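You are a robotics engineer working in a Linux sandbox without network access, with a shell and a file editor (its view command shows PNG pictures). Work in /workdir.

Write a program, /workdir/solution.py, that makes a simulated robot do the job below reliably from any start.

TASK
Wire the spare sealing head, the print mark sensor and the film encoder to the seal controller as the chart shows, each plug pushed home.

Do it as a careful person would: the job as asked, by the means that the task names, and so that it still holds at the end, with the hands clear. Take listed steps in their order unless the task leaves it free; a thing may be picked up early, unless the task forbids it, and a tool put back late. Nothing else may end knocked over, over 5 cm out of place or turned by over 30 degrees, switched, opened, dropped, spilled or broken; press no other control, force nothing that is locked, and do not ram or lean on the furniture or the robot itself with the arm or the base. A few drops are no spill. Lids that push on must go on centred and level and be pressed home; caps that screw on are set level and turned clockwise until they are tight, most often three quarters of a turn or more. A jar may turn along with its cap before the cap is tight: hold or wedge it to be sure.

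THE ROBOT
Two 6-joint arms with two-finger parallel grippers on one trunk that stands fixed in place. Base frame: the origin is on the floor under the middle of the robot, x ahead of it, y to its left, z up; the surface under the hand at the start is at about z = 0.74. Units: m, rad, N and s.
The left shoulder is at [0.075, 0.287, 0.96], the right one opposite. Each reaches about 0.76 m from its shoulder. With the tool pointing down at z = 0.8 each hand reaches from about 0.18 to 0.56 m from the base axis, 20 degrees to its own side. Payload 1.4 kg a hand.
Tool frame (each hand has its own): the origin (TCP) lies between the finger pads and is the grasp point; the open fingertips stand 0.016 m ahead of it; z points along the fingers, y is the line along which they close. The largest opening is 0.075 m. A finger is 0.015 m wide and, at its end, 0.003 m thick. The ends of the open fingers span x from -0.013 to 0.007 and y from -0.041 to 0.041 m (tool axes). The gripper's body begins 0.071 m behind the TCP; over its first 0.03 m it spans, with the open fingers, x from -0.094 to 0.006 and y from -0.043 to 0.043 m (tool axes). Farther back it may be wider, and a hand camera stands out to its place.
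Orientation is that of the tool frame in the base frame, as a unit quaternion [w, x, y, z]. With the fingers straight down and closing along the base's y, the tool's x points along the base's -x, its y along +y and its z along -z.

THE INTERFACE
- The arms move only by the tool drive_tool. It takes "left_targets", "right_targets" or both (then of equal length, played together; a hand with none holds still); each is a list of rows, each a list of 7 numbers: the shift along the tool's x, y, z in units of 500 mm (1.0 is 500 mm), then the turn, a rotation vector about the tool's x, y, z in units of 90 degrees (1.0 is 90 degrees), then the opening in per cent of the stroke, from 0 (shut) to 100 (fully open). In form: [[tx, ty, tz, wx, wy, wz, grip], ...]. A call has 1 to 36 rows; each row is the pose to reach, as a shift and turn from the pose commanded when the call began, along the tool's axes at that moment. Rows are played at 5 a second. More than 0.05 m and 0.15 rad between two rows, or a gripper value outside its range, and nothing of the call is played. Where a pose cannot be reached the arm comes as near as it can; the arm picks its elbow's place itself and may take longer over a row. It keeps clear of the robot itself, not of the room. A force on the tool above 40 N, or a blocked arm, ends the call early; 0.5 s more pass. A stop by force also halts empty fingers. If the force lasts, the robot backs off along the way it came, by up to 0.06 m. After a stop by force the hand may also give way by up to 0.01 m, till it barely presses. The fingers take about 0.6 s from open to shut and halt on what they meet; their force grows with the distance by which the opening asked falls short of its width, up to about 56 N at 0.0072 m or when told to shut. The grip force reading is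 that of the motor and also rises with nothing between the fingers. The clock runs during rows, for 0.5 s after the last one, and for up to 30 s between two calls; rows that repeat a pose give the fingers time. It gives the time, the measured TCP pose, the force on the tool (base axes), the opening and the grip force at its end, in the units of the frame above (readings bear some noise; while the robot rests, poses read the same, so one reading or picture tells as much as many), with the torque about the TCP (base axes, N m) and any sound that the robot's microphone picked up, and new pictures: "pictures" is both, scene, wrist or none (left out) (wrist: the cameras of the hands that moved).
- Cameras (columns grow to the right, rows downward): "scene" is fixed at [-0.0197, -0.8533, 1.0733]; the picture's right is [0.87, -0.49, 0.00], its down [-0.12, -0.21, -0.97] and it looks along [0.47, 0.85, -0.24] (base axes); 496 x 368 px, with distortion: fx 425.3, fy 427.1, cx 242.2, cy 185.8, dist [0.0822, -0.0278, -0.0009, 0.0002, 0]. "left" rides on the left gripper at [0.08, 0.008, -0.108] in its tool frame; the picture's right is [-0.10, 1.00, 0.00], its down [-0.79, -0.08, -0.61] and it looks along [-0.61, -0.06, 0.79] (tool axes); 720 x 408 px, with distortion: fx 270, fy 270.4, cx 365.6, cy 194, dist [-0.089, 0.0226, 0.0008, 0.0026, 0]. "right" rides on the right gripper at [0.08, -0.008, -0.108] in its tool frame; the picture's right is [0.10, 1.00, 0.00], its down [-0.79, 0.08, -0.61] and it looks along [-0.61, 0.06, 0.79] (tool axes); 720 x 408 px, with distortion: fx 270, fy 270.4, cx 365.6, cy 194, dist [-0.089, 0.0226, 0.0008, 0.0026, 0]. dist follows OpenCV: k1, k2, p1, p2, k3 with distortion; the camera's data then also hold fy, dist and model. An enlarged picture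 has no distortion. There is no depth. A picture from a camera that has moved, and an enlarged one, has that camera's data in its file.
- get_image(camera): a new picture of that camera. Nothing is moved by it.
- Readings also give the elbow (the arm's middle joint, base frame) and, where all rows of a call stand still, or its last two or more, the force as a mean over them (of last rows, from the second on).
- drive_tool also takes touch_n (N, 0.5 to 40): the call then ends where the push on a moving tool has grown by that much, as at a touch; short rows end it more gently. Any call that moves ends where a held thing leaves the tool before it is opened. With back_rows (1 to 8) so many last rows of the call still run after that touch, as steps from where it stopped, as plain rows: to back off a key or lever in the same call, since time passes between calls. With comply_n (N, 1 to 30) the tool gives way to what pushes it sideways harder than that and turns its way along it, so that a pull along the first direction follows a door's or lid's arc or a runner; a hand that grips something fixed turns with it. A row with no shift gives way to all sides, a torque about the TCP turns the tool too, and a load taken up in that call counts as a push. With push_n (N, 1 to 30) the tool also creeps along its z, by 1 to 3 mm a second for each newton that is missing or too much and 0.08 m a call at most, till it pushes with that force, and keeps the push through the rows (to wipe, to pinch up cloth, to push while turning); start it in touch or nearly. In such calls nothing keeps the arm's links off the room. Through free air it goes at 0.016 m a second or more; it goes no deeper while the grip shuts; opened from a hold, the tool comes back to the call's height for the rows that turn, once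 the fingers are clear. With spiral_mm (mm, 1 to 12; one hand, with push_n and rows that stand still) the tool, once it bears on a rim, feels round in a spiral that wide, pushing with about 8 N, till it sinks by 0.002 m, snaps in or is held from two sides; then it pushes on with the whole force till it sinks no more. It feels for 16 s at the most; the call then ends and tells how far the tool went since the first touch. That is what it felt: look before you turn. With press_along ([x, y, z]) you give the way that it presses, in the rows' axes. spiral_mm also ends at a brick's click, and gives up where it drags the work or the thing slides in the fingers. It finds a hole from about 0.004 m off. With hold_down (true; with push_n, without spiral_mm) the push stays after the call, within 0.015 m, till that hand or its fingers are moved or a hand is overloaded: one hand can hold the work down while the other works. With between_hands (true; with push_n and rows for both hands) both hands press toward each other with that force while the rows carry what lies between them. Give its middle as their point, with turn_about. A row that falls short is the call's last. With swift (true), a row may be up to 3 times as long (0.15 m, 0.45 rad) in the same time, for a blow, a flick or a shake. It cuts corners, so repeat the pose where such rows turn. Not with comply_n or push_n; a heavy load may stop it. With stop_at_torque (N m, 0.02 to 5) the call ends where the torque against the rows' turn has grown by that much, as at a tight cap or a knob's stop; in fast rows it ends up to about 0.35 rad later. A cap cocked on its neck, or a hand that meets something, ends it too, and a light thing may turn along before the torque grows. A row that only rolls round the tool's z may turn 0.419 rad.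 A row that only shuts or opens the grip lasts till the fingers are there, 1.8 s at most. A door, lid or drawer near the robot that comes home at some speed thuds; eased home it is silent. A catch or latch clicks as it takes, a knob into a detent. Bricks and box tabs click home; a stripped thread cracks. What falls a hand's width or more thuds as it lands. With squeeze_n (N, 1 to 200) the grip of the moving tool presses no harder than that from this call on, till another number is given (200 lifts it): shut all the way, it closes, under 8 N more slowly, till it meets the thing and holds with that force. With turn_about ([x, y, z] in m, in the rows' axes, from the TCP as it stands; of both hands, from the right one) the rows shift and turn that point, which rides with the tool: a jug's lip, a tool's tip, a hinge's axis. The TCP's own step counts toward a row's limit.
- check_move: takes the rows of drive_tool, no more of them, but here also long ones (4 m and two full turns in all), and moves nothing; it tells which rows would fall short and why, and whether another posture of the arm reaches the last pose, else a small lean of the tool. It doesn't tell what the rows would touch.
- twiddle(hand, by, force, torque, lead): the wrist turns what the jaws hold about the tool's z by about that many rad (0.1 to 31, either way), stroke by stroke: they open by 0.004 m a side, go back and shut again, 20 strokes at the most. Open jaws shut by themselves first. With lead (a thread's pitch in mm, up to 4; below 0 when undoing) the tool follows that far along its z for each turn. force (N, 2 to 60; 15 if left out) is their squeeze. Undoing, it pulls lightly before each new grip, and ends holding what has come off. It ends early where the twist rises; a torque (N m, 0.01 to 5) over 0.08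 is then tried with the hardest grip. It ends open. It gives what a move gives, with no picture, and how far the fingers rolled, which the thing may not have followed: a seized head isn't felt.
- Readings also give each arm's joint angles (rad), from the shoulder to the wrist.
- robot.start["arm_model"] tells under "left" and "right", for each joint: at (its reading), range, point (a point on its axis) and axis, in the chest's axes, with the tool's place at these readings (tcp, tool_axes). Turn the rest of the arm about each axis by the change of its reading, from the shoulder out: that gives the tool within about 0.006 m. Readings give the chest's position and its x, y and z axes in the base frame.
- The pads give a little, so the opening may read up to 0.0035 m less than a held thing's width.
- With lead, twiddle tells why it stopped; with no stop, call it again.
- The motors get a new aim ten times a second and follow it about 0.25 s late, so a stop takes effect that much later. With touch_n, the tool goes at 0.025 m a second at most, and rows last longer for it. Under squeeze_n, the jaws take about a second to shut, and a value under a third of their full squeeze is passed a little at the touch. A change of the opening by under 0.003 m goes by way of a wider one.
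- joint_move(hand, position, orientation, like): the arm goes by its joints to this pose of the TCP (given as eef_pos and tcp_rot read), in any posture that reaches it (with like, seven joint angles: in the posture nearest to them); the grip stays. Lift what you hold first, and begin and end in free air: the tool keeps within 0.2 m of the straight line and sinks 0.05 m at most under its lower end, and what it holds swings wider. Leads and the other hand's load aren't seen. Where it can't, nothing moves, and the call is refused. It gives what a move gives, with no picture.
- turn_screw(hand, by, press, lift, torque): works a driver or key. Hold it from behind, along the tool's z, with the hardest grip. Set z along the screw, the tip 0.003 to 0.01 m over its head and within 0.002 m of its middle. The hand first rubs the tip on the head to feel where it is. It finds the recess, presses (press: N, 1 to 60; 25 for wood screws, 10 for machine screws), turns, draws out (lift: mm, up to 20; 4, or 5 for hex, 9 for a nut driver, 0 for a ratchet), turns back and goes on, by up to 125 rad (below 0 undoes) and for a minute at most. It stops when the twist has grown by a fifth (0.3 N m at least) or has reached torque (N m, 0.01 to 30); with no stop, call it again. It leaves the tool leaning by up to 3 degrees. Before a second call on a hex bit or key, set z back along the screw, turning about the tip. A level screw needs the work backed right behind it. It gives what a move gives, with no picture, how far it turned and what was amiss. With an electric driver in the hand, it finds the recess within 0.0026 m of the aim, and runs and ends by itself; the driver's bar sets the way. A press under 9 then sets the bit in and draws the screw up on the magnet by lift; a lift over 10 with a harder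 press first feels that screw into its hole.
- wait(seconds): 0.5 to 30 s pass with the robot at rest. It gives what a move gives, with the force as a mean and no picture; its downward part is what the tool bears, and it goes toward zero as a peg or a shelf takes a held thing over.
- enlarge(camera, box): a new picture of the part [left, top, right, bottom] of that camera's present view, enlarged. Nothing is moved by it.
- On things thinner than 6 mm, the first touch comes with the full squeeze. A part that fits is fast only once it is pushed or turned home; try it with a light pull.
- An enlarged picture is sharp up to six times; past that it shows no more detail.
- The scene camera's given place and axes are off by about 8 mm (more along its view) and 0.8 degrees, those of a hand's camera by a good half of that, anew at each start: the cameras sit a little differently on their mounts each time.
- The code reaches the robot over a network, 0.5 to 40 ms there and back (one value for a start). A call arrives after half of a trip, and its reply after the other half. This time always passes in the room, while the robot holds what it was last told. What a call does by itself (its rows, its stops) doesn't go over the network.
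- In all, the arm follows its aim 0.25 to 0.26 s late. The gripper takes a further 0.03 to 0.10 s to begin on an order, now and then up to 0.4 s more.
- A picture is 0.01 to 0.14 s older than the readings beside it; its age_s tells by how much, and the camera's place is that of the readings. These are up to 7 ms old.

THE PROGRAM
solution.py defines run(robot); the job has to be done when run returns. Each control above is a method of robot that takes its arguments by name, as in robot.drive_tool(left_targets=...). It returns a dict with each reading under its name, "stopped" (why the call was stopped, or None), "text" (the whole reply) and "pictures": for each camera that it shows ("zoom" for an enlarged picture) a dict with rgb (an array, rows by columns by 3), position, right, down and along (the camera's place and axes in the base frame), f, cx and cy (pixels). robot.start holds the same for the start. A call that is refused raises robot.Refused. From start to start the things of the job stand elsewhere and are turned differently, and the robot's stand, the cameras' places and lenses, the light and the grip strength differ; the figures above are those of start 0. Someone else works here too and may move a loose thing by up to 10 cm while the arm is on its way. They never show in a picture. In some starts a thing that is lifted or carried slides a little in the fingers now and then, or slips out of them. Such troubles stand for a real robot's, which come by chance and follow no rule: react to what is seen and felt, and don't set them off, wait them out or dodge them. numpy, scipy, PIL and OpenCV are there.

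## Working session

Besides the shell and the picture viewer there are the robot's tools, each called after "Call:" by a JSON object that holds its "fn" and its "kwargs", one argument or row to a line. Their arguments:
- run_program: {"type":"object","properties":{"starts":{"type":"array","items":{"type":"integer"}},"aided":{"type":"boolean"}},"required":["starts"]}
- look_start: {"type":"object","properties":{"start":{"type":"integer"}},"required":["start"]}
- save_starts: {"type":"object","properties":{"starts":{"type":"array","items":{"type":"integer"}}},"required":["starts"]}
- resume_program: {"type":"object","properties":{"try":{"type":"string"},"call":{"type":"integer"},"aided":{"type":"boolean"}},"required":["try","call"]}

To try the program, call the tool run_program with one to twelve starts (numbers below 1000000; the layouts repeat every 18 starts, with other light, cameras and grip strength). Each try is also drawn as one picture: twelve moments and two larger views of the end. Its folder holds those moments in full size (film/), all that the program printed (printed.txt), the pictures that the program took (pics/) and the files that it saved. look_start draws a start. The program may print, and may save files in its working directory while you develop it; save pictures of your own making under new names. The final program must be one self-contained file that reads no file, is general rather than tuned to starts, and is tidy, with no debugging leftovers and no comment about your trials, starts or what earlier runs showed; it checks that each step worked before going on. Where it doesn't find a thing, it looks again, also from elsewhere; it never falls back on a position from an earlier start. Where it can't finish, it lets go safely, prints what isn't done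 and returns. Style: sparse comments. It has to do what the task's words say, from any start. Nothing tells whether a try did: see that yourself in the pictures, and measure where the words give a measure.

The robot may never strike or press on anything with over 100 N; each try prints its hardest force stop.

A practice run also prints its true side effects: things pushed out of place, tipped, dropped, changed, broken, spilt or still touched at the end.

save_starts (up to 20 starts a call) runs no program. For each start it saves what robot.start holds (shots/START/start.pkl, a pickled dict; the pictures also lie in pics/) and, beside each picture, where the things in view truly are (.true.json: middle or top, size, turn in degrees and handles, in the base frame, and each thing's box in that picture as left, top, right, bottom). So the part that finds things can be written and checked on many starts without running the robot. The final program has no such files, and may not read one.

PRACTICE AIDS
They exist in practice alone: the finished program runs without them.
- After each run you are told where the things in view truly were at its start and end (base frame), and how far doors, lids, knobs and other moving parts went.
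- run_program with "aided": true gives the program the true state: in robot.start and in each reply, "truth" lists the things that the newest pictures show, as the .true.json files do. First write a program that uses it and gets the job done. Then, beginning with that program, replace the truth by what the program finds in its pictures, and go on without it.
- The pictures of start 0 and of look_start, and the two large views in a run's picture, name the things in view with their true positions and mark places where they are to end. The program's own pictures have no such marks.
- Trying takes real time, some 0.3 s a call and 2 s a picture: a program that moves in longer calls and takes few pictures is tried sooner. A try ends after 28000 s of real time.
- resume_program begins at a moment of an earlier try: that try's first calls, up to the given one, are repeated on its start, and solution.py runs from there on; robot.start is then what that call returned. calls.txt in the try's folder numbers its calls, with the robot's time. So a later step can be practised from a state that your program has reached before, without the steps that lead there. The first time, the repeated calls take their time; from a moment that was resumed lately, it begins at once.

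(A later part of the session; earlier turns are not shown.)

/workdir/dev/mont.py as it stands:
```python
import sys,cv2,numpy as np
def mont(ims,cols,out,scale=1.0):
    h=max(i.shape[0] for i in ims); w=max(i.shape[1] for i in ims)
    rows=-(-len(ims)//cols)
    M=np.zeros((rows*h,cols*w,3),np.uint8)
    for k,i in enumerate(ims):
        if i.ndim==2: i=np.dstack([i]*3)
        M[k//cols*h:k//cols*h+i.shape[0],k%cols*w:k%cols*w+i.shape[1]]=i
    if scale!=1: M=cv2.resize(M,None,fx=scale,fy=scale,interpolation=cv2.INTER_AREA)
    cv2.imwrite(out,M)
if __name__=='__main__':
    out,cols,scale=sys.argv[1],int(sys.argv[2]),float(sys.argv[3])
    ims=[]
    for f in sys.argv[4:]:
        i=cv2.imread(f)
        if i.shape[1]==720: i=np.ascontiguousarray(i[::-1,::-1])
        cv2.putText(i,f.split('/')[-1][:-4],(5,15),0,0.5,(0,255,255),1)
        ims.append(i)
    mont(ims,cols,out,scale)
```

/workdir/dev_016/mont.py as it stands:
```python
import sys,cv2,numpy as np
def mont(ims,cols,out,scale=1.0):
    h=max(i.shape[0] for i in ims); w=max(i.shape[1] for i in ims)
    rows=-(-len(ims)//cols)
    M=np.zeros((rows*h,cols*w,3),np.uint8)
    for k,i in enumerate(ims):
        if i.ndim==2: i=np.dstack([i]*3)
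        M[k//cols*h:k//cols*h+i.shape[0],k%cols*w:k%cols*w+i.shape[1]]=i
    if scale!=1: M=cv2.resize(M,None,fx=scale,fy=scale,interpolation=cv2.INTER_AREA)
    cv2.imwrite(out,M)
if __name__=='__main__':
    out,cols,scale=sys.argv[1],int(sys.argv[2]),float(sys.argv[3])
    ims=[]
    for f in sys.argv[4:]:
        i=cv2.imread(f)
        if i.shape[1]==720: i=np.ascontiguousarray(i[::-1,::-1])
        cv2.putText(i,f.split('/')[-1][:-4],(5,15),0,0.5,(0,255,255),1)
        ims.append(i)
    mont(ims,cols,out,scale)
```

View /workdir/runs/026_start5061/film.png

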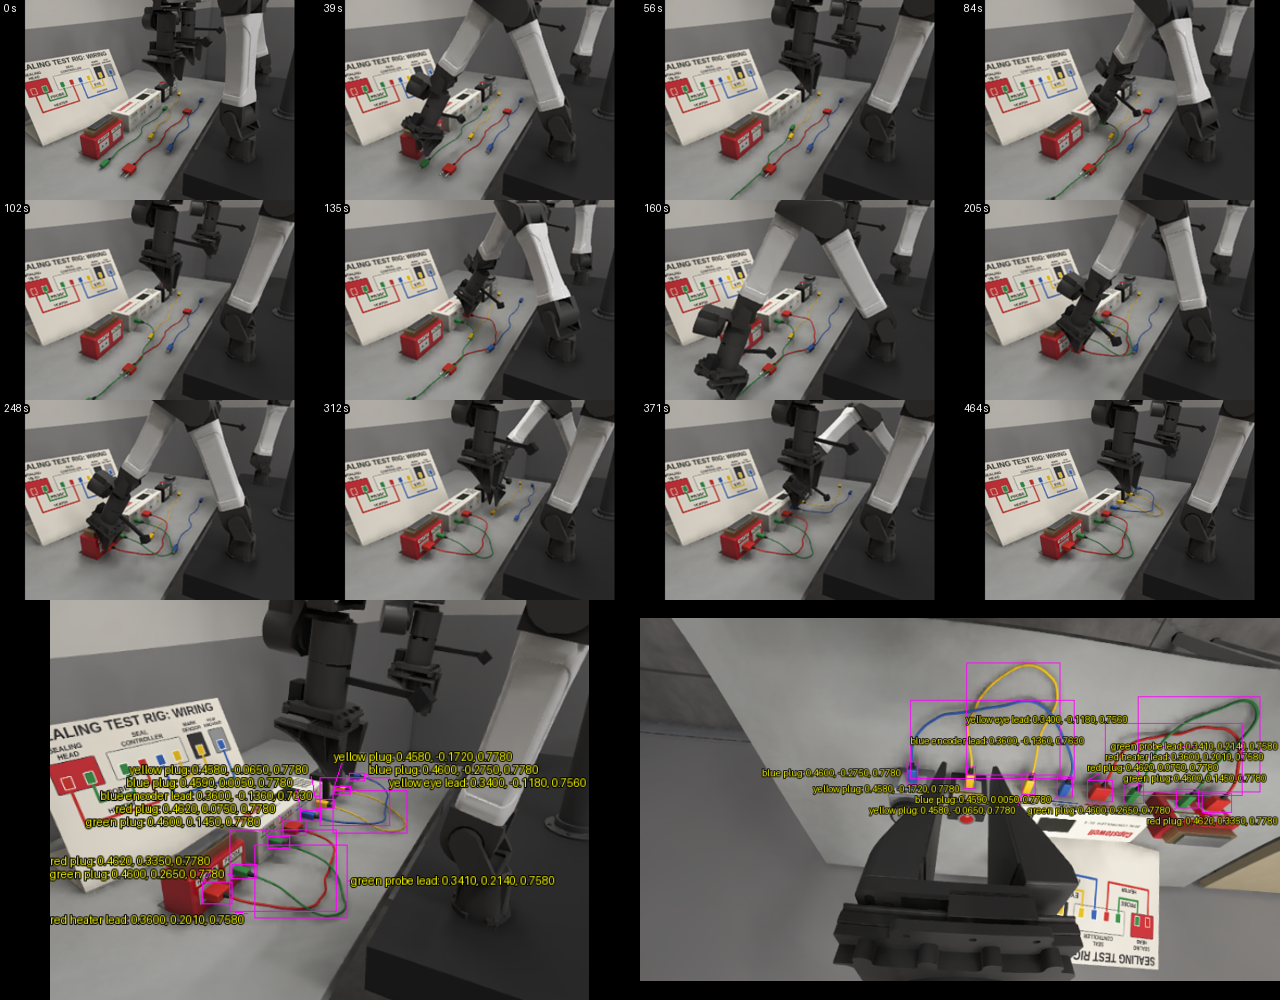

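Call:
{"fn": "run_program", "kwargs": {
  "starts": [5232,5251,5270,5289,5308,5327,90015,270012,540007,720002,810013,900008],
  "aided": false
}}

```text
start 5232: the program ran to its end; ended at 771 s after 430 calls; force stops 0; side effects: none; picture: runs/027_start5232/film.png
truly, at the start (base frame, m): green probe lead middle [0.477, -0.014, 0.743]; green plug middle [0.476, 0.211, 0.747], turned 0.0 degrees; green plug middle [0.471, -0.238, 0.747], turned 176.0 degrees; red heater lead middle [0.405, 0.041, 0.743]; red plug middle [0.415, 0.27, 0.748], turned -3.0 degrees; red plug middle [0.395, -0.188, 0.748], turned 177.0 degrees; blue encoder lead middle [0.34, -0.116, 0.743]; blue plug middle [0.311, 0.109, 0.747], turned 7.0 degrees; blue plug middle [0.37, -0.34, 0.747], turned -173.0 degrees; yellow eye lead middle [0.486, -0.152, 0.743]; yellow plug middle [0.496, 0.071, 0.747], turned -3.0 degrees; yellow plug middle [0.481, -0.375, 0.747], turned 177.0 degrees
truly, at the end (base frame, m): green probe lead middle [0.391, 0.113, 0.758]; green plug middle [0.51, 0.165, 0.778], turned -90.0 degrees; green plug middle [0.51, 0.045, 0.778], turned -90.0 degrees; red heater lead middle [0.407, 0.104, 0.757]; red plug middle [0.513, 0.235, 0.778], turned -90.0 degrees; red plug middle [0.512, -0.025, 0.778], turned -90.0 degrees; blue encoder lead middle [0.416, -0.231, 0.761]; blue plug middle [0.509, -0.096, 0.778], turned -89.0 degrees; blue plug middle [0.509, -0.375, 0.778], turned -91.0 degrees; yellow eye lead middle [0.413, -0.137, 0.754]; yellow plug middle [0.467, 0.063, 0.749], turned 48.0 degrees; yellow plug middle [0.508, -0.272, 0.778], turned -90.0 degrees
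Setback: there is no room to take the plug.
Setback: the plug is not where it was seen.
Setback: the plug is not where it was seen.
Setback: there is no room to take the plug.
Setback: there is no room to take the plug.
Setback: there is no room to take the plug.
Not done: the yellow plug is not home in the controller.

start 5251: the program ran to its end; ended at 492 s after 327 calls; force stops 1, the hardest at 40 N; side effects: none; picture: runs/027_start5251/film.png
truly, at the start (base frame, m): green probe lead middle [0.454, 0.083, 0.743]; green plug middle [0.445, 0.309, 0.747], turned 0.0 degrees; green plug middle [0.5, -0.137, 0.747], turned -163.0 degrees; red heater lead middle [0.389, 0.1, 0.743]; red plug middle [0.391, 0.33, 0.748], turned 0.0 degrees; red plug middle [0.387, -0.129, 0.748], turned 180.0 degrees; blue encoder lead middle [0.327, 0.069, 0.743]; blue plug middle [0.339, 0.295, 0.747], turned -3.0 degrees; blue plug middle [0.316, -0.157, 0.747], turned 177.0 degrees; yellow eye lead middle [0.424, -0.095, 0.743]; yellow plug middle [0.407, 0.13, 0.747], turned 5.0 degrees; yellow plug middle [0.443, -0.319, 0.747], turned -175.0 degrees
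truly, at the end (base frame, m): green probe lead middle [0.412, 0.189, 0.759]; green plug middle [0.51, 0.265, 0.778], turned -90.0 degrees; green plug middle [0.51, 0.145, 0.778], turned -90.0 degrees; red heater lead middle [0.405, 0.204, 0.758]; red plug middle [0.513, 0.335, 0.778], turned -90.0 degrees; red plug middle [0.512, 0.075, 0.778], turned -90.0 degrees; blue encoder lead middle [0.41, -0.136, 0.762]; blue plug middle [0.51, 0.005, 0.778], turned -90.0 degrees; blue plug middle [0.509, -0.275, 0.778], turned -90.0 degrees; yellow eye lead middle [0.39, -0.117, 0.756]; yellow plug middle [0.508, -0.065, 0.778], turned -90.0 degrees; yellow plug middle [0.507, -0.172, 0.778], turned -92.0 degrees

start 5270: the program ran to its end; ended at 537 s after 364 calls; force stops 0; side effects: none; picture: runs/027_start5270/film.png
truly, at the start (base frame, m): green probe lead middle [0.479, -0.004, 0.743]; green plug middle [0.461, 0.222, 0.747], turned 5.0 degrees; green plug middle [0.497, -0.231, 0.747], turned -175.0 degrees; red heater lead middle [0.389, 0.009, 0.743]; red plug middle [0.386, 0.239, 0.748], turned 1.0 degrees; red plug middle [0.392, -0.22, 0.748], turned -179.0 degrees; blue encoder lead middle [0.324, -0.128, 0.743]; blue plug middle [0.342, 0.098, 0.747], turned -5.0 degrees; blue plug middle [0.306, -0.354, 0.747], turned 175.0 degrees; yellow eye lead middle [0.449, -0.08, 0.743]; yellow plug middle [0.416, 0.142, 0.747], turned 8.0 degrees; yellow plug middle [0.482, -0.303, 0.747], turned -172.0 degrees
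truly, at the end (base frame, m): green probe lead middle [0.405, 0.133, 0.759]; green plug middle [0.51, 0.165, 0.778], turned -90.0 degrees; green plug middle [0.51, 0.045, 0.778], turned -90.0 degrees; red heater lead middle [0.414, 0.094, 0.763]; red plug middle [0.513, 0.235, 0.778], turned -90.0 degrees; red plug middle [0.512, -0.025, 0.778], turned -90.0 degrees; blue encoder lead middle [0.41, -0.236, 0.763]; blue plug middle [0.509, -0.095, 0.778], turned -90.0 degrees; blue plug middle [0.509, -0.375, 0.778], turned -90.0 degrees; yellow eye lead middle [0.39, -0.217, 0.756]; yellow plug middle [0.508, -0.165, 0.778], turned -90.0 degrees; yellow plug middle [0.508, -0.272, 0.778], turned -90.0 degrees

start 5289: the program ran to its end; ended at 728 s after 539 calls; force stops 0; side effects: none; picture: runs/027_start5289/film.png
truly, at the start (base frame, m): green probe lead middle [0.462, -0.11, 0.743]; green plug middle [0.463, 0.116, 0.747], turned 0.0 degrees; green plug middle [0.461, -0.337, 0.747], turned 180.0 degrees; red heater lead middle [0.374, -0.019, 0.743]; red plug middle [0.404, 0.208, 0.748], turned -5.0 degrees; red plug middle [0.337, -0.246, 0.748], turned 170.0 degrees; blue encoder lead middle [0.314, -0.119, 0.743]; blue plug middle [0.311, 0.107, 0.747], turned 1.0 degrees; blue plug middle [0.316, -0.346, 0.747], turned -179.0 degrees; yellow eye lead middle [0.407, -0.102, 0.743]; yellow plug middle [0.418, 0.12, 0.747], turned 4.0 degrees; yellow plug middle [0.391, -0.325, 0.747], turned 179.0 degrees
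truly, at the end (base frame, m): green probe lead middle [0.39, 0.111, 0.758]; green plug middle [0.51, 0.165, 0.778], turned -90.0 degrees; green plug middle [0.51, 0.045, 0.778], turned -90.0 degrees; red heater lead middle [0.406, 0.104, 0.758]; red plug middle [0.512, 0.235, 0.778], turned -90.0 degrees; red plug middle [0.512, -0.025, 0.778], turned -90.0 degrees; blue encoder lead middle [0.409, -0.236, 0.763]; blue plug middle [0.509, -0.095, 0.778], turned -90.0 degrees; blue plug middle [0.509, -0.375, 0.778], turned -90.0 degrees; yellow eye lead middle [0.39, -0.217, 0.756]; yellow plug middle [0.508, -0.165, 0.778], turned -90.0 degrees; yellow plug middle [0.508, -0.272, 0.778], turned -90.0 degrees
Setback: the plug does not go in.

start 5308: the program ran to its end; ended at 552 s after 386 calls; force stops 0; side effects: none; picture: runs/027_start5308/film.png
truly, at the start (base frame, m): green probe lead middle [0.418, 0.15, 0.743]; green plug middle [0.422, 0.376, 0.747], turned -1.0 degrees; green plug middle [0.413, -0.077, 0.747], turned 179.0 degrees; red heater lead middle [0.332, 0.124, 0.744]; red plug middle [0.315, 0.352, 0.748], turned 4.0 degrees; red plug middle [0.301, -0.099, 0.752], turned 160.0 degrees; blue encoder lead middle [0.308, -0.115, 0.743]; blue plug middle [0.274, 0.108, 0.747], turned 9.0 degrees; blue plug middle [0.342, -0.339, 0.747], turned -171.0 degrees; yellow eye lead middle [0.33, 0.007, 0.743]; yellow plug middle [0.299, 0.228, 0.747], turned 3.0 degrees; yellow plug middle [0.366, -0.214, 0.747], turned -172.0 degrees
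truly, at the end (base frame, m): green probe lead middle [0.344, 0.223, 0.758]; green plug middle [0.46, 0.265, 0.778], turned -90.0 degrees; green plug middle [0.46, 0.145, 0.778], turned -90.0 degrees; red heater lead middle [0.357, 0.205, 0.758]; red plug middle [0.463, 0.335, 0.778], turned -90.0 degrees; red plug middle [0.463, 0.075, 0.778], turned -90.0 degrees; blue encoder lead middle [0.36, -0.136, 0.763]; blue plug middle [0.46, 0.005, 0.778], turned -90.0 degrees; blue plug middle [0.459, -0.275, 0.778], turned -90.0 degrees; yellow eye lead middle [0.34, -0.118, 0.756]; yellow plug middle [0.458, -0.065, 0.778], turned -90.0 degrees; yellow plug middle [0.458, -0.172, 0.778], turned -90.0 degrees

start 5327: the program ran to its end; ended at 582 s after 427 calls; force stops 0; side effects: none; picture: runs/027_start5327/film.png
truly, at the start (base frame, m): green probe lead middle [0.473, 0.096, 0.743]; green plug middle [0.459, 0.323, 0.747], turned 4.0 degrees; green plug middle [0.488, -0.13, 0.747], turned -176.0 degrees; red heater lead middle [0.372, 0.109, 0.744]; red plug middle [0.41, 0.335, 0.748], turned -7.0 degrees; red plug middle [0.307, -0.11, 0.748], turned 157.0 degrees; blue encoder lead middle [0.36, -0.039, 0.743]; blue plug middle [0.34, 0.187, 0.747], turned 5.0 degrees; blue plug middle [0.381, -0.264, 0.747], turned -173.0 degrees; yellow eye lead middle [0.427, -0.031, 0.743]; yellow plug middle [0.412, 0.193, 0.747], turned 4.0 degrees; yellow plug middle [0.441, -0.256, 0.747], turned -176.0 degrees
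truly, at the end (base frame, m): green probe lead middle [0.395, 0.228, 0.758]; green plug middle [0.51, 0.265, 0.778], turned -90.0 degrees; green plug middle [0.51, 0.145, 0.778], turned -90.0 degrees; red heater lead middle [0.407, 0.204, 0.758]; red plug middle [0.513, 0.335, 0.778], turned -90.0 degrees; red plug middle [0.512, 0.075, 0.778], turned -90.0 degrees; blue encoder lead middle [0.409, -0.136, 0.762]; blue plug middle [0.51, 0.005, 0.778], turned -90.0 degrees; blue plug middle [0.509, -0.275, 0.777], turned -90.0 degrees; yellow eye lead middle [0.39, -0.118, 0.756]; yellow plug middle [0.508, -0.065, 0.778], turned -90.0 degrees; yellow plug middle [0.508, -0.172, 0.778], turned -90.0 degrees

start 90015: the program ran to its end; ended at 629 s after 415 calls; force stops 0; side effects: none; picture: runs/027_start90015/film.png
truly, at the start (base frame, m): green probe lead middle [0.462, -0.11, 0.743]; green plug middle [0.463, 0.116, 0.747], turned 0.0 degrees; green plug middle [0.461, -0.337, 0.747], turned 180.0 degrees; red heater lead middle [0.374, -0.019, 0.743]; red plug middle [0.404, 0.208, 0.748], turned -5.0 degrees; red plug middle [0.337, -0.246, 0.748], turned 170.0 degrees; blue encoder lead middle [0.314, -0.119, 0.743]; blue plug middle [0.311, 0.107, 0.747], turned 1.0 degrees; blue plug middle [0.316, -0.346, 0.747], turned -179.0 degrees; yellow eye lead middle [0.407, -0.102, 0.743]; yellow plug middle [0.418, 0.12, 0.747], turned 4.0 degrees; yellow plug middle [0.391, -0.325, 0.747], turned 179.0 degrees
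truly, at the end (base frame, m): green probe lead middle [0.39, 0.113, 0.758]; green plug middle [0.51, 0.165, 0.778], turned -90.0 degrees; green plug middle [0.51, 0.045, 0.778], turned -90.0 degrees; red heater lead middle [0.406, 0.104, 0.758]; red plug middle [0.512, 0.235, 0.778], turned -90.0 degrees; red plug middle [0.512, -0.025, 0.778], turned -90.0 degrees; blue encoder lead middle [0.409, -0.236, 0.763]; blue plug middle [0.509, -0.095, 0.778], turned -90.0 degrees; blue plug middle [0.509, -0.375, 0.778], turned -90.0 degrees; yellow eye lead middle [0.39, -0.217, 0.756]; yellow plug middle [0.508, -0.165, 0.778], turned -90.0 degrees; yellow plug middle [0.508, -0.272, 0.778], turned -90.0 degrees
Setback: the plug does not go in.

start 270012: the program ran to its end; ended at 493 s after 316 calls; force stops 0; side effects: none; picture: runs/027_start270012/film.png
truly, at the start (base frame, m): green probe lead middle [0.477, -0.014, 0.743]; green plug middle [0.476, 0.211, 0.747], turned 0.0 degrees; green plug middle [0.471, -0.238, 0.747], turned 176.0 degrees; red heater lead middle [0.405, 0.041, 0.743]; red plug middle [0.415, 0.27, 0.748], turned -3.0 degrees; red plug middle [0.395, -0.188, 0.748], turned 177.0 degrees; blue encoder lead middle [0.34, -0.116, 0.743]; blue plug middle [0.311, 0.109, 0.747], turned 7.0 degrees; blue plug middle [0.37, -0.34, 0.747], turned -173.0 degrees; yellow eye lead middle [0.486, -0.152, 0.743]; yellow plug middle [0.496, 0.071, 0.747], turned -3.0 degrees; yellow plug middle [0.481, -0.375, 0.747], turned 177.0 degrees
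truly, at the end (base frame, m): green probe lead middle [0.391, 0.116, 0.758]; green plug middle [0.51, 0.165, 0.778], turned -90.0 degrees; green plug middle [0.51, 0.045, 0.778], turned -90.0 degrees; red heater lead middle [0.407, 0.104, 0.758]; red plug middle [0.513, 0.235, 0.778], turned -90.0 degrees; red plug middle [0.512, -0.025, 0.778], turned -90.0 degrees; blue encoder lead middle [0.41, -0.236, 0.762]; blue plug middle [0.509, -0.095, 0.778], turned -90.0 degrees; blue plug middle [0.509, -0.375, 0.778], turned -90.0 degrees; yellow eye lead middle [0.39, -0.216, 0.756]; yellow plug middle [0.508, -0.165, 0.778], turned -90.0 degrees; yellow plug middle [0.508, -0.272, 0.778], turned -90.0 degrees

start 540007: the program ran to its end; ended at 531 s after 363 calls; force stops 0; side effects: none; picture: runs/027_start540007/film.png
truly, at the start (base frame, m): green probe lead middle [0.475, -0.065, 0.744]; green plug middle [0.478, 0.16, 0.747], turned 1.0 degrees; green plug middle [0.479, -0.29, 0.747], turned 180.0 degrees; red heater lead middle [0.387, 0.097, 0.743]; red plug middle [0.408, 0.325, 0.748], turned -15.0 degrees; red plug middle [0.378, -0.132, 0.748], turned 176.0 degrees; blue encoder lead middle [0.449, 0.025, 0.743]; blue plug middle [0.417, 0.249, 0.747], turned 3.0 degrees; blue plug middle [0.488, -0.197, 0.748], turned -168.0 degrees; yellow eye lead middle [0.407, -0.079, 0.743]; yellow plug middle [0.398, 0.146, 0.747], turned 2.0 degrees; yellow plug middle [0.416, -0.303, 0.747], turned -178.0 degrees
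truly, at the end (base frame, m): green probe lead middle [0.39, 0.163, 0.758]; green plug middle [0.51, 0.215, 0.778], turned -90.0 degrees; green plug middle [0.51, 0.095, 0.778], turned -90.0 degrees; red heater lead middle [0.407, 0.154, 0.758]; red plug middle [0.513, 0.285, 0.778], turned -90.0 degrees; red plug middle [0.512, 0.025, 0.778], turned -90.0 degrees; blue encoder lead middle [0.412, -0.186, 0.757]; blue plug middle [0.509, -0.045, 0.778], turned -90.0 degrees; blue plug middle [0.509, -0.325, 0.778], turned -90.0 degrees; yellow eye lead middle [0.39, -0.159, 0.758]; yellow plug middle [0.508, -0.115, 0.778], turned -90.0 degrees; yellow plug middle [0.508, -0.222, 0.778], turned -90.0 degrees

start 720002: the program ran to its end; ended at 563 s after 343 calls; force stops 0; side effects: none; picture: runs/027_start720002/film.png
truly, at the start (base frame, m): green probe lead middle [0.428, 0.039, 0.743]; green plug middle [0.44, 0.265, 0.747], turned -3.0 degrees; green plug middle [0.417, -0.188, 0.747], turned 177.0 degrees; red heater lead middle [0.376, 0.174, 0.743]; red plug middle [0.413, 0.401, 0.748], turned -9.0 degrees; red plug middle [0.34, -0.053, 0.748], turned 171.0 degrees; blue encoder lead middle [0.295, 0.076, 0.743]; blue plug middle [0.288, 0.302, 0.747], turned 2.0 degrees; blue plug middle [0.303, -0.151, 0.747], turned -178.0 degrees; yellow eye lead middle [0.39, -0.084, 0.743]; yellow plug middle [0.361, 0.139, 0.748], turned 7.0 degrees; yellow plug middle [0.418, -0.307, 0.747], turned -173.0 degrees
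truly, at the end (base frame, m): green probe lead middle [0.346, 0.22, 0.758]; green plug middle [0.46, 0.265, 0.778], turned -90.0 degrees; green plug middle [0.46, 0.145, 0.778], turned -90.0 degrees; red heater lead middle [0.355, 0.206, 0.764]; red plug middle [0.463, 0.335, 0.778], turned -90.0 degrees; red plug middle [0.462, 0.075, 0.778], turned -90.0 degrees; blue encoder lead middle [0.359, -0.135, 0.763]; blue plug middle [0.459, 0.005, 0.778], turned -90.0 degrees; blue plug middle [0.459, -0.275, 0.778], turned -91.0 degrees; yellow eye lead middle [0.34, -0.117, 0.756]; yellow plug middle [0.458, -0.065, 0.778], turned -90.0 degrees; yellow plug middle [0.458, -0.172, 0.778], turned -90.0 degrees
Setback: the plug sits badly in the fingers.

start 810013: the program ran to its end; ended at 477 s after 307 calls; force stops 0; side effects: none; picture: runs/027_start810013/film.png
truly, at the start (base frame, m): green probe lead middle [0.454, 0.083, 0.743]; green plug middle [0.445, 0.309, 0.747], turned 0.0 degrees; green plug middle [0.5, -0.137, 0.747], turned -163.0 degrees; red heater lead middle [0.389, 0.1, 0.743]; red plug middle [0.391, 0.33, 0.748], turned 0.0 degrees; red plug middle [0.387, -0.129, 0.748], turned 180.0 degrees; blue encoder lead middle [0.327, 0.069, 0.743]; blue plug middle [0.339, 0.295, 0.747], turned -3.0 degrees; blue plug middle [0.316, -0.157, 0.747], turned 177.0 degrees; yellow eye lead middle [0.424, -0.095, 0.743]; yellow plug middle [0.407, 0.13, 0.747], turned 5.0 degrees; yellow plug middle [0.443, -0.319, 0.747], turned -175.0 degrees
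truly, at the end (base frame, m): green probe lead middle [0.414, 0.185, 0.759]; green plug middle [0.51, 0.265, 0.778], turned -90.0 degrees; green plug middle [0.51, 0.145, 0.778], turned -90.0 degrees; red heater lead middle [0.405, 0.204, 0.758]; red plug middle [0.513, 0.335, 0.778], turned -90.0 degrees; red plug middle [0.512, 0.075, 0.778], turned -90.0 degrees; blue encoder lead middle [0.409, -0.136, 0.762]; blue plug middle [0.509, 0.005, 0.778], turned -90.0 degrees; blue plug middle [0.509, -0.275, 0.777], turned -90.0 degrees; yellow eye lead middle [0.39, -0.117, 0.756]; yellow plug middle [0.508, -0.065, 0.778], turned -90.0 degrees; yellow plug middle [0.508, -0.172, 0.778], turned -90.0 degrees

start 900008: the program ran to its end; ended at 546 s after 368 calls; force stops 0; side effects: none; picture: runs/027_start900008/film.png
truly, at the start (base frame, m): green probe lead middle [0.437, -0.11, 0.743]; green plug middle [0.438, 0.116, 0.747], turned 0.0 degrees; green plug middle [0.436, -0.337, 0.747], turned 180.0 degrees; red heater lead middle [0.31, -0.046, 0.744]; red plug middle [0.275, 0.181, 0.748], turned 6.0 degrees; red plug middle [0.358, -0.27, 0.748], turned -165.0 degrees; blue encoder lead middle [0.397, -0.254, 0.743]; blue plug middle [0.351, -0.034, 0.751], turned 10.0 degrees; blue plug middle [0.45, -0.474, 0.747], turned -167.0 degrees; yellow eye lead middle [0.337, -0.141, 0.743]; yellow plug middle [0.357, 0.083, 0.747], turned -5.0 degrees; yellow plug middle [0.317, -0.365, 0.747], turned 174.0 degrees
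truly, at the end (base frame, m): green probe lead middle [0.34, 0.054, 0.756]; green plug middle [0.46, 0.115, 0.778], turned -90.0 degrees; green plug middle [0.46, -0.005, 0.778], turned -90.0 degrees; red heater lead middle [0.356, 0.055, 0.762]; red plug middle [0.462, 0.185, 0.778], turned -90.0 degrees; red plug middle [0.462, -0.075, 0.778], turned -90.0 degrees; blue encoder lead middle [0.361, -0.286, 0.756]; blue plug middle [0.459, -0.145, 0.778], turned -90.0 degrees; blue plug middle [0.459, -0.425, 0.778], turned -90.0 degrees; yellow eye lead middle [0.34, -0.26, 0.758]; yellow plug middle [0.458, -0.215, 0.778], turned -90.0 degrees; yellow plug middle [0.458, -0.322, 0.778], turned -90.0 degrees
```

View /workdir/runs/027_start5232/film.png

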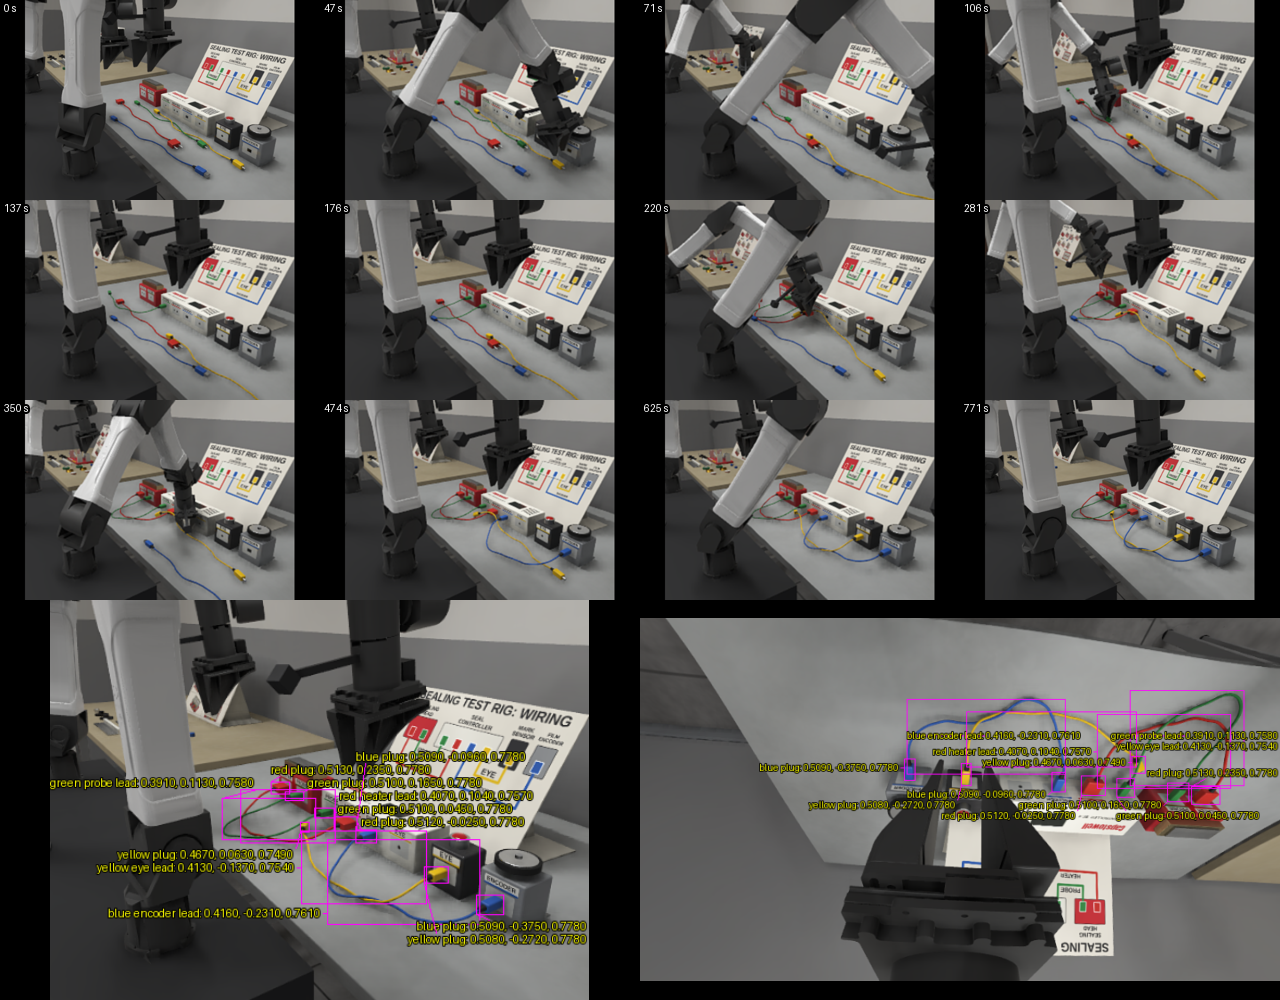

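```bash
cd /workdir; cp solution.py solution_027.py; rm -rf dev_027; cp -r dev dev_027; ls runs/027_start5232 runs/027_start5232/pics | head -150 | tr '\n' ' '; echo; head -c 1500 runs/027_start5232/calls.txt; cat dev/pv.py; cat dev/rep.py; cat dev/d_log.py
```

```text
runs/027_start5232: calls.txt film film.png pics printed.txt solution.py  runs/027_start5232/pics: 000_left.json 000_left.png 000_right.json 000_right.png 000_scene.json 000_scene.png 002_left.json 002_left.png 003_zoom.json 003_zoom.png 005_left.json 005_left.png 006_zoom.json 006_zoom.png 007_zoom.json 007_zoom.png 010_right.json 010_right.png 011_zoom.json 011_zoom.png 013_right.json 013_right.png 014_zoom.json 014_zoom.png 015_zoom.json 015_zoom.png 019_left.json 019_left.png 020_right.json 020_right.png 024_right.json 024_right.png 025_zoom.json 025_zoom.png 033_left.json 033_left.png 034_zoom.json 034_zoom.png 053_left.json 053_left.png 054_right.json 054_right.png 058_left.json 058_left.png 059_zoom.json 059_zoom.png 065_left.json 065_left.png 066_zoom.json 066_zoom.png 069_left.json 069_left.png 070_zoom.json 070_zoom.png 072_left.json 072_left.png 073_zoom.json 073_zoom.png 075_left.json 075_left.png 076_zoom.json 076_zoom.png 082_left.json 082_left.png 083_zoom.json 083_zoom.png 090_left.json 090_left.png 091_zoom.json 091_zoom.png 095_left.json 095_left.png 096_right.json 096_right.png 100_left.json 100_left.png 101_zoom.json 101_zoom.png 106_left.json 106_left.png 107_zoom.json 107_zoom.png 110_left.json 110_left.png 111_zoom.json 111_zoom.png 113_left.json 113_left.png 114_zoom.json 114_zoom.png 121_left.json 121_left.png 122_zoom.json 122_zoom.png 126_left.json 126_left.png 127_right.json 127_right.png 132_left.json 132_left.png 133_zoom.json 133_zoom.png 139_left.json 139_left.png 140_zoom.json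 140_zoom.png 142_left.json 142_left.png 143_zoom.json 143_zoom.png 149_left.json 149_left.png 150_zoom.json 150_zoom.png 156_left.json 156_left.png 157_zoom.json 157_zoom.png 164_left.json 164_left.png 165_zoom.json 165_zoom.png 171_left.json 171_left.png 172_zoom.json 172_zoom.png 178_left.json 178_left.png 179_right.json 179_right.png 182_left.json 182_left.png 183_zoom.json 183_zoom.png 188_left.json 188_left.png 189_zoom.json 189_zoom.png 191_left.json 191_left.png 192_zoom.json 
1 1.7 s drive_tool
2 1.7 s get_image
3 1.8 s enlarge
4 4.1 s drive_tool
5 4.2 s get_image
6 4.2 s enlarge
7 16.5 s enlarge
8 18.5 s drive_tool
9 18.5 s get_image
10 18.5 s enlarge
11 20.9 s drive_tool
12 20.9 s get_image
13 20.9 s enlarge
14 30.1 s enlarge
15 32.7 s drive_tool
16 34.4 s drive_tool
17 34.5 s get_image
18 37.7 s get_image
19 46.7 s drive_tool
20 46.7 s get_image
21 48.5 s enlarge
22 50.5 s drive_tool
23 51.2 s drive_tool
24 52.8 s drive_tool
25 54.1 s drive_tool
26 58.6 s drive_tool
27 58.7 s get_image
28 59.8 s enlarge
29 61.9 s drive_tool
30 62.6 s drive_tool
31 64.3 s drive_tool
32 65.7 s drive_tool
33 68.2 s drive_tool
34 71.4 s drive_tool
35 73.0 s drive_tool
36 74.5 s drive_tool
37 75.8 s drive_tool
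38 77.4 s drive_tool
39 79.0 s drive_tool
40 80.3 s drive_tool
41 83.5 s drive_tool
42 86.6 s drive_tool
43 86.7 s get_image
44 89.6 s get_image
45 101.0 s drive_tool
46 101.0 s get_image
47 102.0 s enlarge
48 104.1 s drive_tool
49 104.8 s drive_tool
50 106.3 s drive_tool
51 107.7 s drive_tool
52 107.7 s get_image
53 107.8 s enlarge
54 112.9 s drive_tool
55 112.9 s get_image
56 112.9 s enlarge
57 114.5 s drive_tool
58 114.5 s get_image
59 114.5 s enlarge
60 116.0 s drive_tool
61 116.0 s get_image
62 116.1 s enlarge
63 117.8 s drive_tool
64 118.6 s drive_tool
65 119.3 s drive_tool
66 120.0 s drive_tool
67 120.1 s get_image
68 120.1 s enlarge
69 121.8 s drive_tool
70 122.7 s drive_tool
71 123.6 s drive_tool
72 124.5 s drive_tool
73 128.5 s drive_tool
74 128.5 s """pv.py RUN COLS SCALE idx... : montage of the pictures taken at (or last before) these log indices"""
import sys,pickle,glob,cv2,numpy as np
from mont import mont
def files(run):
    L=pickle.load(open(f'/workdir/runs/{run}/log.pkl','rb'))
    F=sorted(f for f in glob.glob(f'/workdir/runs/{run}/pics/*.png') if not f.split('/')[-1].startswith('000'))
    F.sort(key=lambda f:int(f.split('/')[-1].split('_')[0]))
    I=[i for i,l in enumerate(L) if l[0] in('get_image','enlarge')]
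    return L,dict(zip(I,F))
if __name__=='__main__':
    L,M=files(sys.argv[1]); ims=[]
    for a in sys.argv[4:]:
        k=max(i for i in M if i<=int(a)); im=np.ascontiguousarray(cv2.imread(M[k])[::-1,::-1])
        if im.shape[1]!=720: im=cv2.resize(im,(720,408),interpolation=cv2.INTER_AREA)
        cv2.putText(im,'%d %s'%(k,M[k].split('_')[-1][:-4]),(5,15),0,0.5,(0,255,255),1); ims.append(im)
    mont(ims,int(sys.argv[2]),'../my/m.png',float(sys.argv[3]))
"""Replays a logged try through the present code, up to a call."""
from lib import *
import lib,sys
from pv import files
class Stop(Exception): pass
class Replay:
    class Refused(Exception): pass
    def __init__(s,run,until):
        s.L,s.M=files(run); s.i=0; s.until=until; s.start=s.L[0][2]; s.t=0
    def reply(s,i):
        o=dict(s.L[i][2])
        if i in s.M:
            (c,p),=o['pictures'].items(); o['pictures']={c:dict(p,rgb=cv2.imread(s.M[i])[...,::-1].copy())}
        return o
    def __getattr__(s,name):
        def call(**k):
            if s.i>=s.until: raise Stop()
            s.i+=1
            if s.L[s.i][0]!=name: print('diverged',s.i,name,s.L[s.i][0]); raise Stop()
            return s.reply(s.i)
        return call
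def fmt(T):
    x=untwist(T); return "%s %s"%(np.round(x[:3]*1e3,1),np.round(x[3:]/DEG,1))
lib.fmt=fmt; lib.desc=lambda g:''
def replay(run,until,show=10**9):
    R=Replay(run,until); lib.log=lambda *a,**k: print('#%d'%R.i,*a,**k) if R.i>=show else None
    job=Job(R)
    try: job.work()
    except Stop: pass
    return R,job


# ---- dev only
import pickle, time
np.set_printoptions(precision=4, suppress=True, linewidth=170)
LOG = []
class Spy:
    def __init__(s, robot):
        s.r = robot; s.start = robot.start; s.Refused = robot.Refused; LOG.append(("start", {}, robot.start)); s.t = 0
    def __getattr__(s, name):
        f = getattr(s.r, name)
        def call(**k):
            o = f(**k); LOG.append((name, k, dict(o, pictures={c: {a: b for a, b in p.items() if a != "rgb"} for c, p in o.get("pictures", {}).items()}))); s.t = o.get("time", s.t)
            return o
        return call
def keep(tag, *things): LOG.append(("keep:" + tag, {}, things))
def dump(): pickle.dump(LOG, open("log.pkl", "wb"))
def fmt(T): 
    x = untwist(T); return "%s mm %s deg" % (np.round(x[:3] * 1e3, 1), np.round(x[3:] / DEG, 1))
import io
OUT = io.StringIO()
def log(*a, **k): print("#%d" % (len(LOG) - 1), *a, **k, file=OUT)
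def desc(g):
    if g is None: return None
    R=g.tool[:3,:3]@np.diag([-1.,1,-1]); y,l,t=Rotation.from_matrix(R).as_euler('ZXY',degrees=True); return 'y%d l%d t%d %s%2d'%(round(y),round(l),round(-t),'H' if g.high else ' ',g.opening*1e3)
_print = print
def print(*a, **k):
    _print(*a, **k)
    if "file" not in k:
        _print("!!", *a, **k, file=OUT)
        if OUT.getvalue().count("!!") == CAP: raise Enough()
CAP = 8
class Enough(Exception): pass
def run(robot):
    robot = Spy(robot); job = Job(robot); t = time.time()
    try:
        job.work()
    except Enough: pass
    finally:
        _print("seated", len(job.seated), "steps", sum(job.tries.values()), "t %d real %d" % (robot.t, time.time() - t))
        open("trace.txt", "w").write(OUT.getvalue()); dump()
```

```bash
cd /workdir/runs/027_start5232/pics; ls *.png | grep -v zoom | tr '\n' ' '; cat > /workdir/dev/pw.py <<'E'
"""pw.py RUN COLS SCALE names... : montage of pictures by file number"""
import sys,glob,cv2,numpy as np
from mont import mont
ims=[]
for a in sys.argv[4:]:
    f=glob.glob(f'/workdir/runs/{sys.argv[1]}/pics/{int(a):03d}_*.png')[0]
    im=np.ascontiguousarray(cv2.imread(f)[::-1,::-1])
    if im.shape[1]!=720: im=cv2.resize(im,(720,408),interpolation=cv2.INTER_AREA)
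    cv2.putText(im,f.split('/')[-1][:-4],(5,15),0,0.5,(0,255,255),1); ims.append(im)
mont(ims,int(sys.argv[2]),'/workdir/my/m.png',float(sys.argv[3]))
E
cd /workdir/dev; python pw.py 027_start5232 2 1 178 179 182 188 && echo ok
```

```text
000_left.png 000_right.png 000_scene.png 002_left.png 005_left.png 010_right.png 013_right.png 019_left.png 020_right.png 024_right.png 033_left.png 053_left.png 054_right.png 058_left.png 065_left.png 069_left.png 072_left.png 075_left.png 082_left.png 090_left.png 095_left.png 096_right.png 100_left.png 106_left.png 110_left.png 113_left.png 121_left.png 126_left.png 127_right.png 132_left.png 139_left.png 142_left.png 149_left.png 156_left.png 164_left.png 171_left.png 178_left.png 179_right.png 182_left.png 188_left.png 191_left.png 196_left.png 203_left.png 209_left.png 210_right.png 212_right.png 224_left.png 225_right.png 229_right.png 246_left.png 247_right.png 251_right.png 259_left.png 260_right.png 263_right.png 268_right.png 271_right.png 274_right.png 282_right.png 287_left.png 288_right.png 290_right.png 296_right.png 299_right.png 302_right.png 309_right.png 315_left.png 316_right.png 319_right.png 326_left.png 327_right.png 329_right.png 334_right.png 338_right.png 342_right.png 349_right.png 354_left.png 355_right.png 359_left.png 374_left.png 375_right.png 379_left.png 394_left.png 395_right.png 399_left.png 414_left.png 415_right.png 417_left.png 422_left.png 427_right.png 431_right.png 435_left.png 436_right.png 438_left.png 442_left.png 447_right.png 451_right.png 455_left.png 456_right.png 459_left.png 463_left.png 468_right.png 472_right.png ok
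```

```bash
cd /workdir/dev; cat > pc.py <<'E'
"""pc.py RUN COLS SCALE x0 y0 x1 y1 names... : montage of crops"""
import sys,glob,cv2,numpy as np
from mont import mont
x0,y0,x1,y1=map(int,sys.argv[4:8]); ims=[]
for a in sys.argv[8:]:
    f=glob.glob(f'/workdir/runs/{sys.argv[1]}/pics/{int(a):03d}_*.png')[0]
    im=np.ascontiguousarray(cv2.imread(f)[::-1,::-1])
    if im.shape[1]!=720: im=cv2.resize(im,(720,408),interpolation=cv2.INTER_AREA)
    s=float(sys.argv[3]); im=cv2.resize(im[y0:y1,x0:x1],None,fx=s,fy=s,interpolation=cv2.INTER_CUBIC)
    cv2.putText(im,f.split('/')[-1][:-4],(5,15),0,0.5,(0,255,255),1); ims.append(im)
mont(ims,int(sys.argv[2]),'/workdir/my/m.png',1)
E
python pw.py 027_start5232 2 1 127 132 179 210 247 359 && echo ok
```

```text
ok
```

View /workdir/my/m.png

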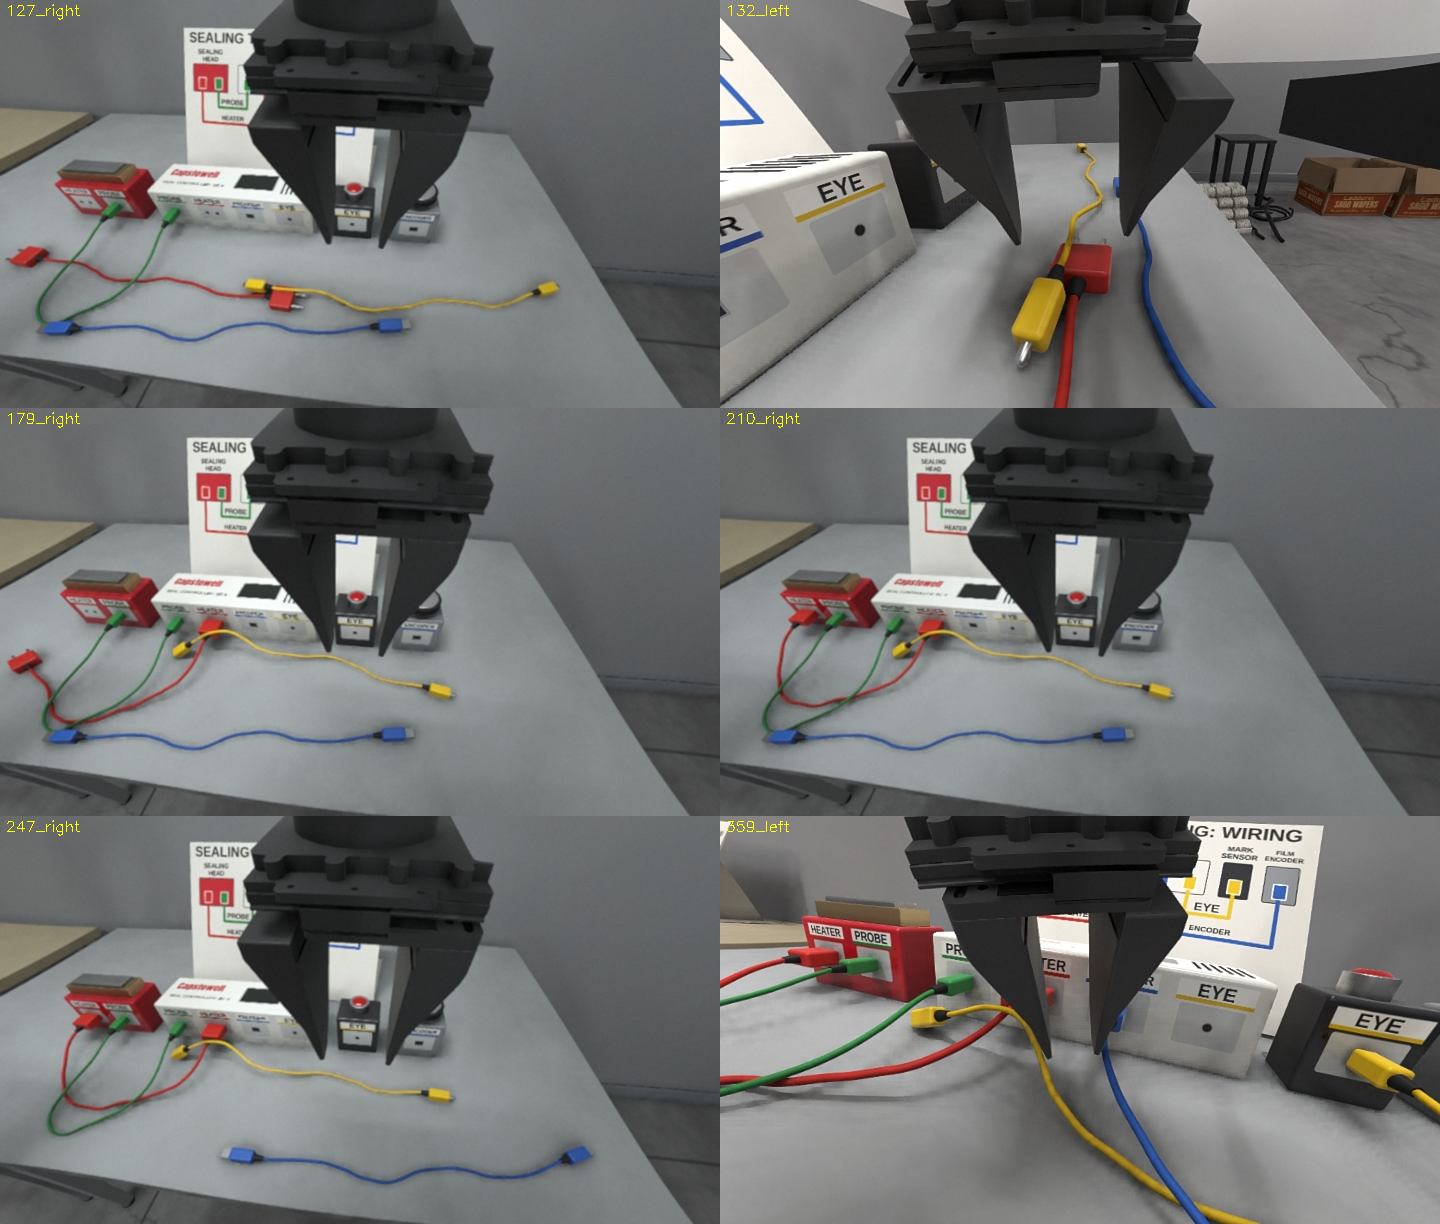

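```bash
cd /workdir/dev; python pw.py 027_start5232 2 1 212 251 379 399 417 455 && echo ok; grep -v -E "drive_tool$|get_image$|enlarge$" ../runs/027_start5251/calls.txt | head; grep -n -i -E "joint" ../runs/027_start*/calls.txt | head
```

```text
ok
27 58.5 s joint_move
../runs/027_start5232/calls.txt:210:210 353.3 s joint_move
../runs/027_start5251/calls.txt:27:27 58.5 s joint_move
```

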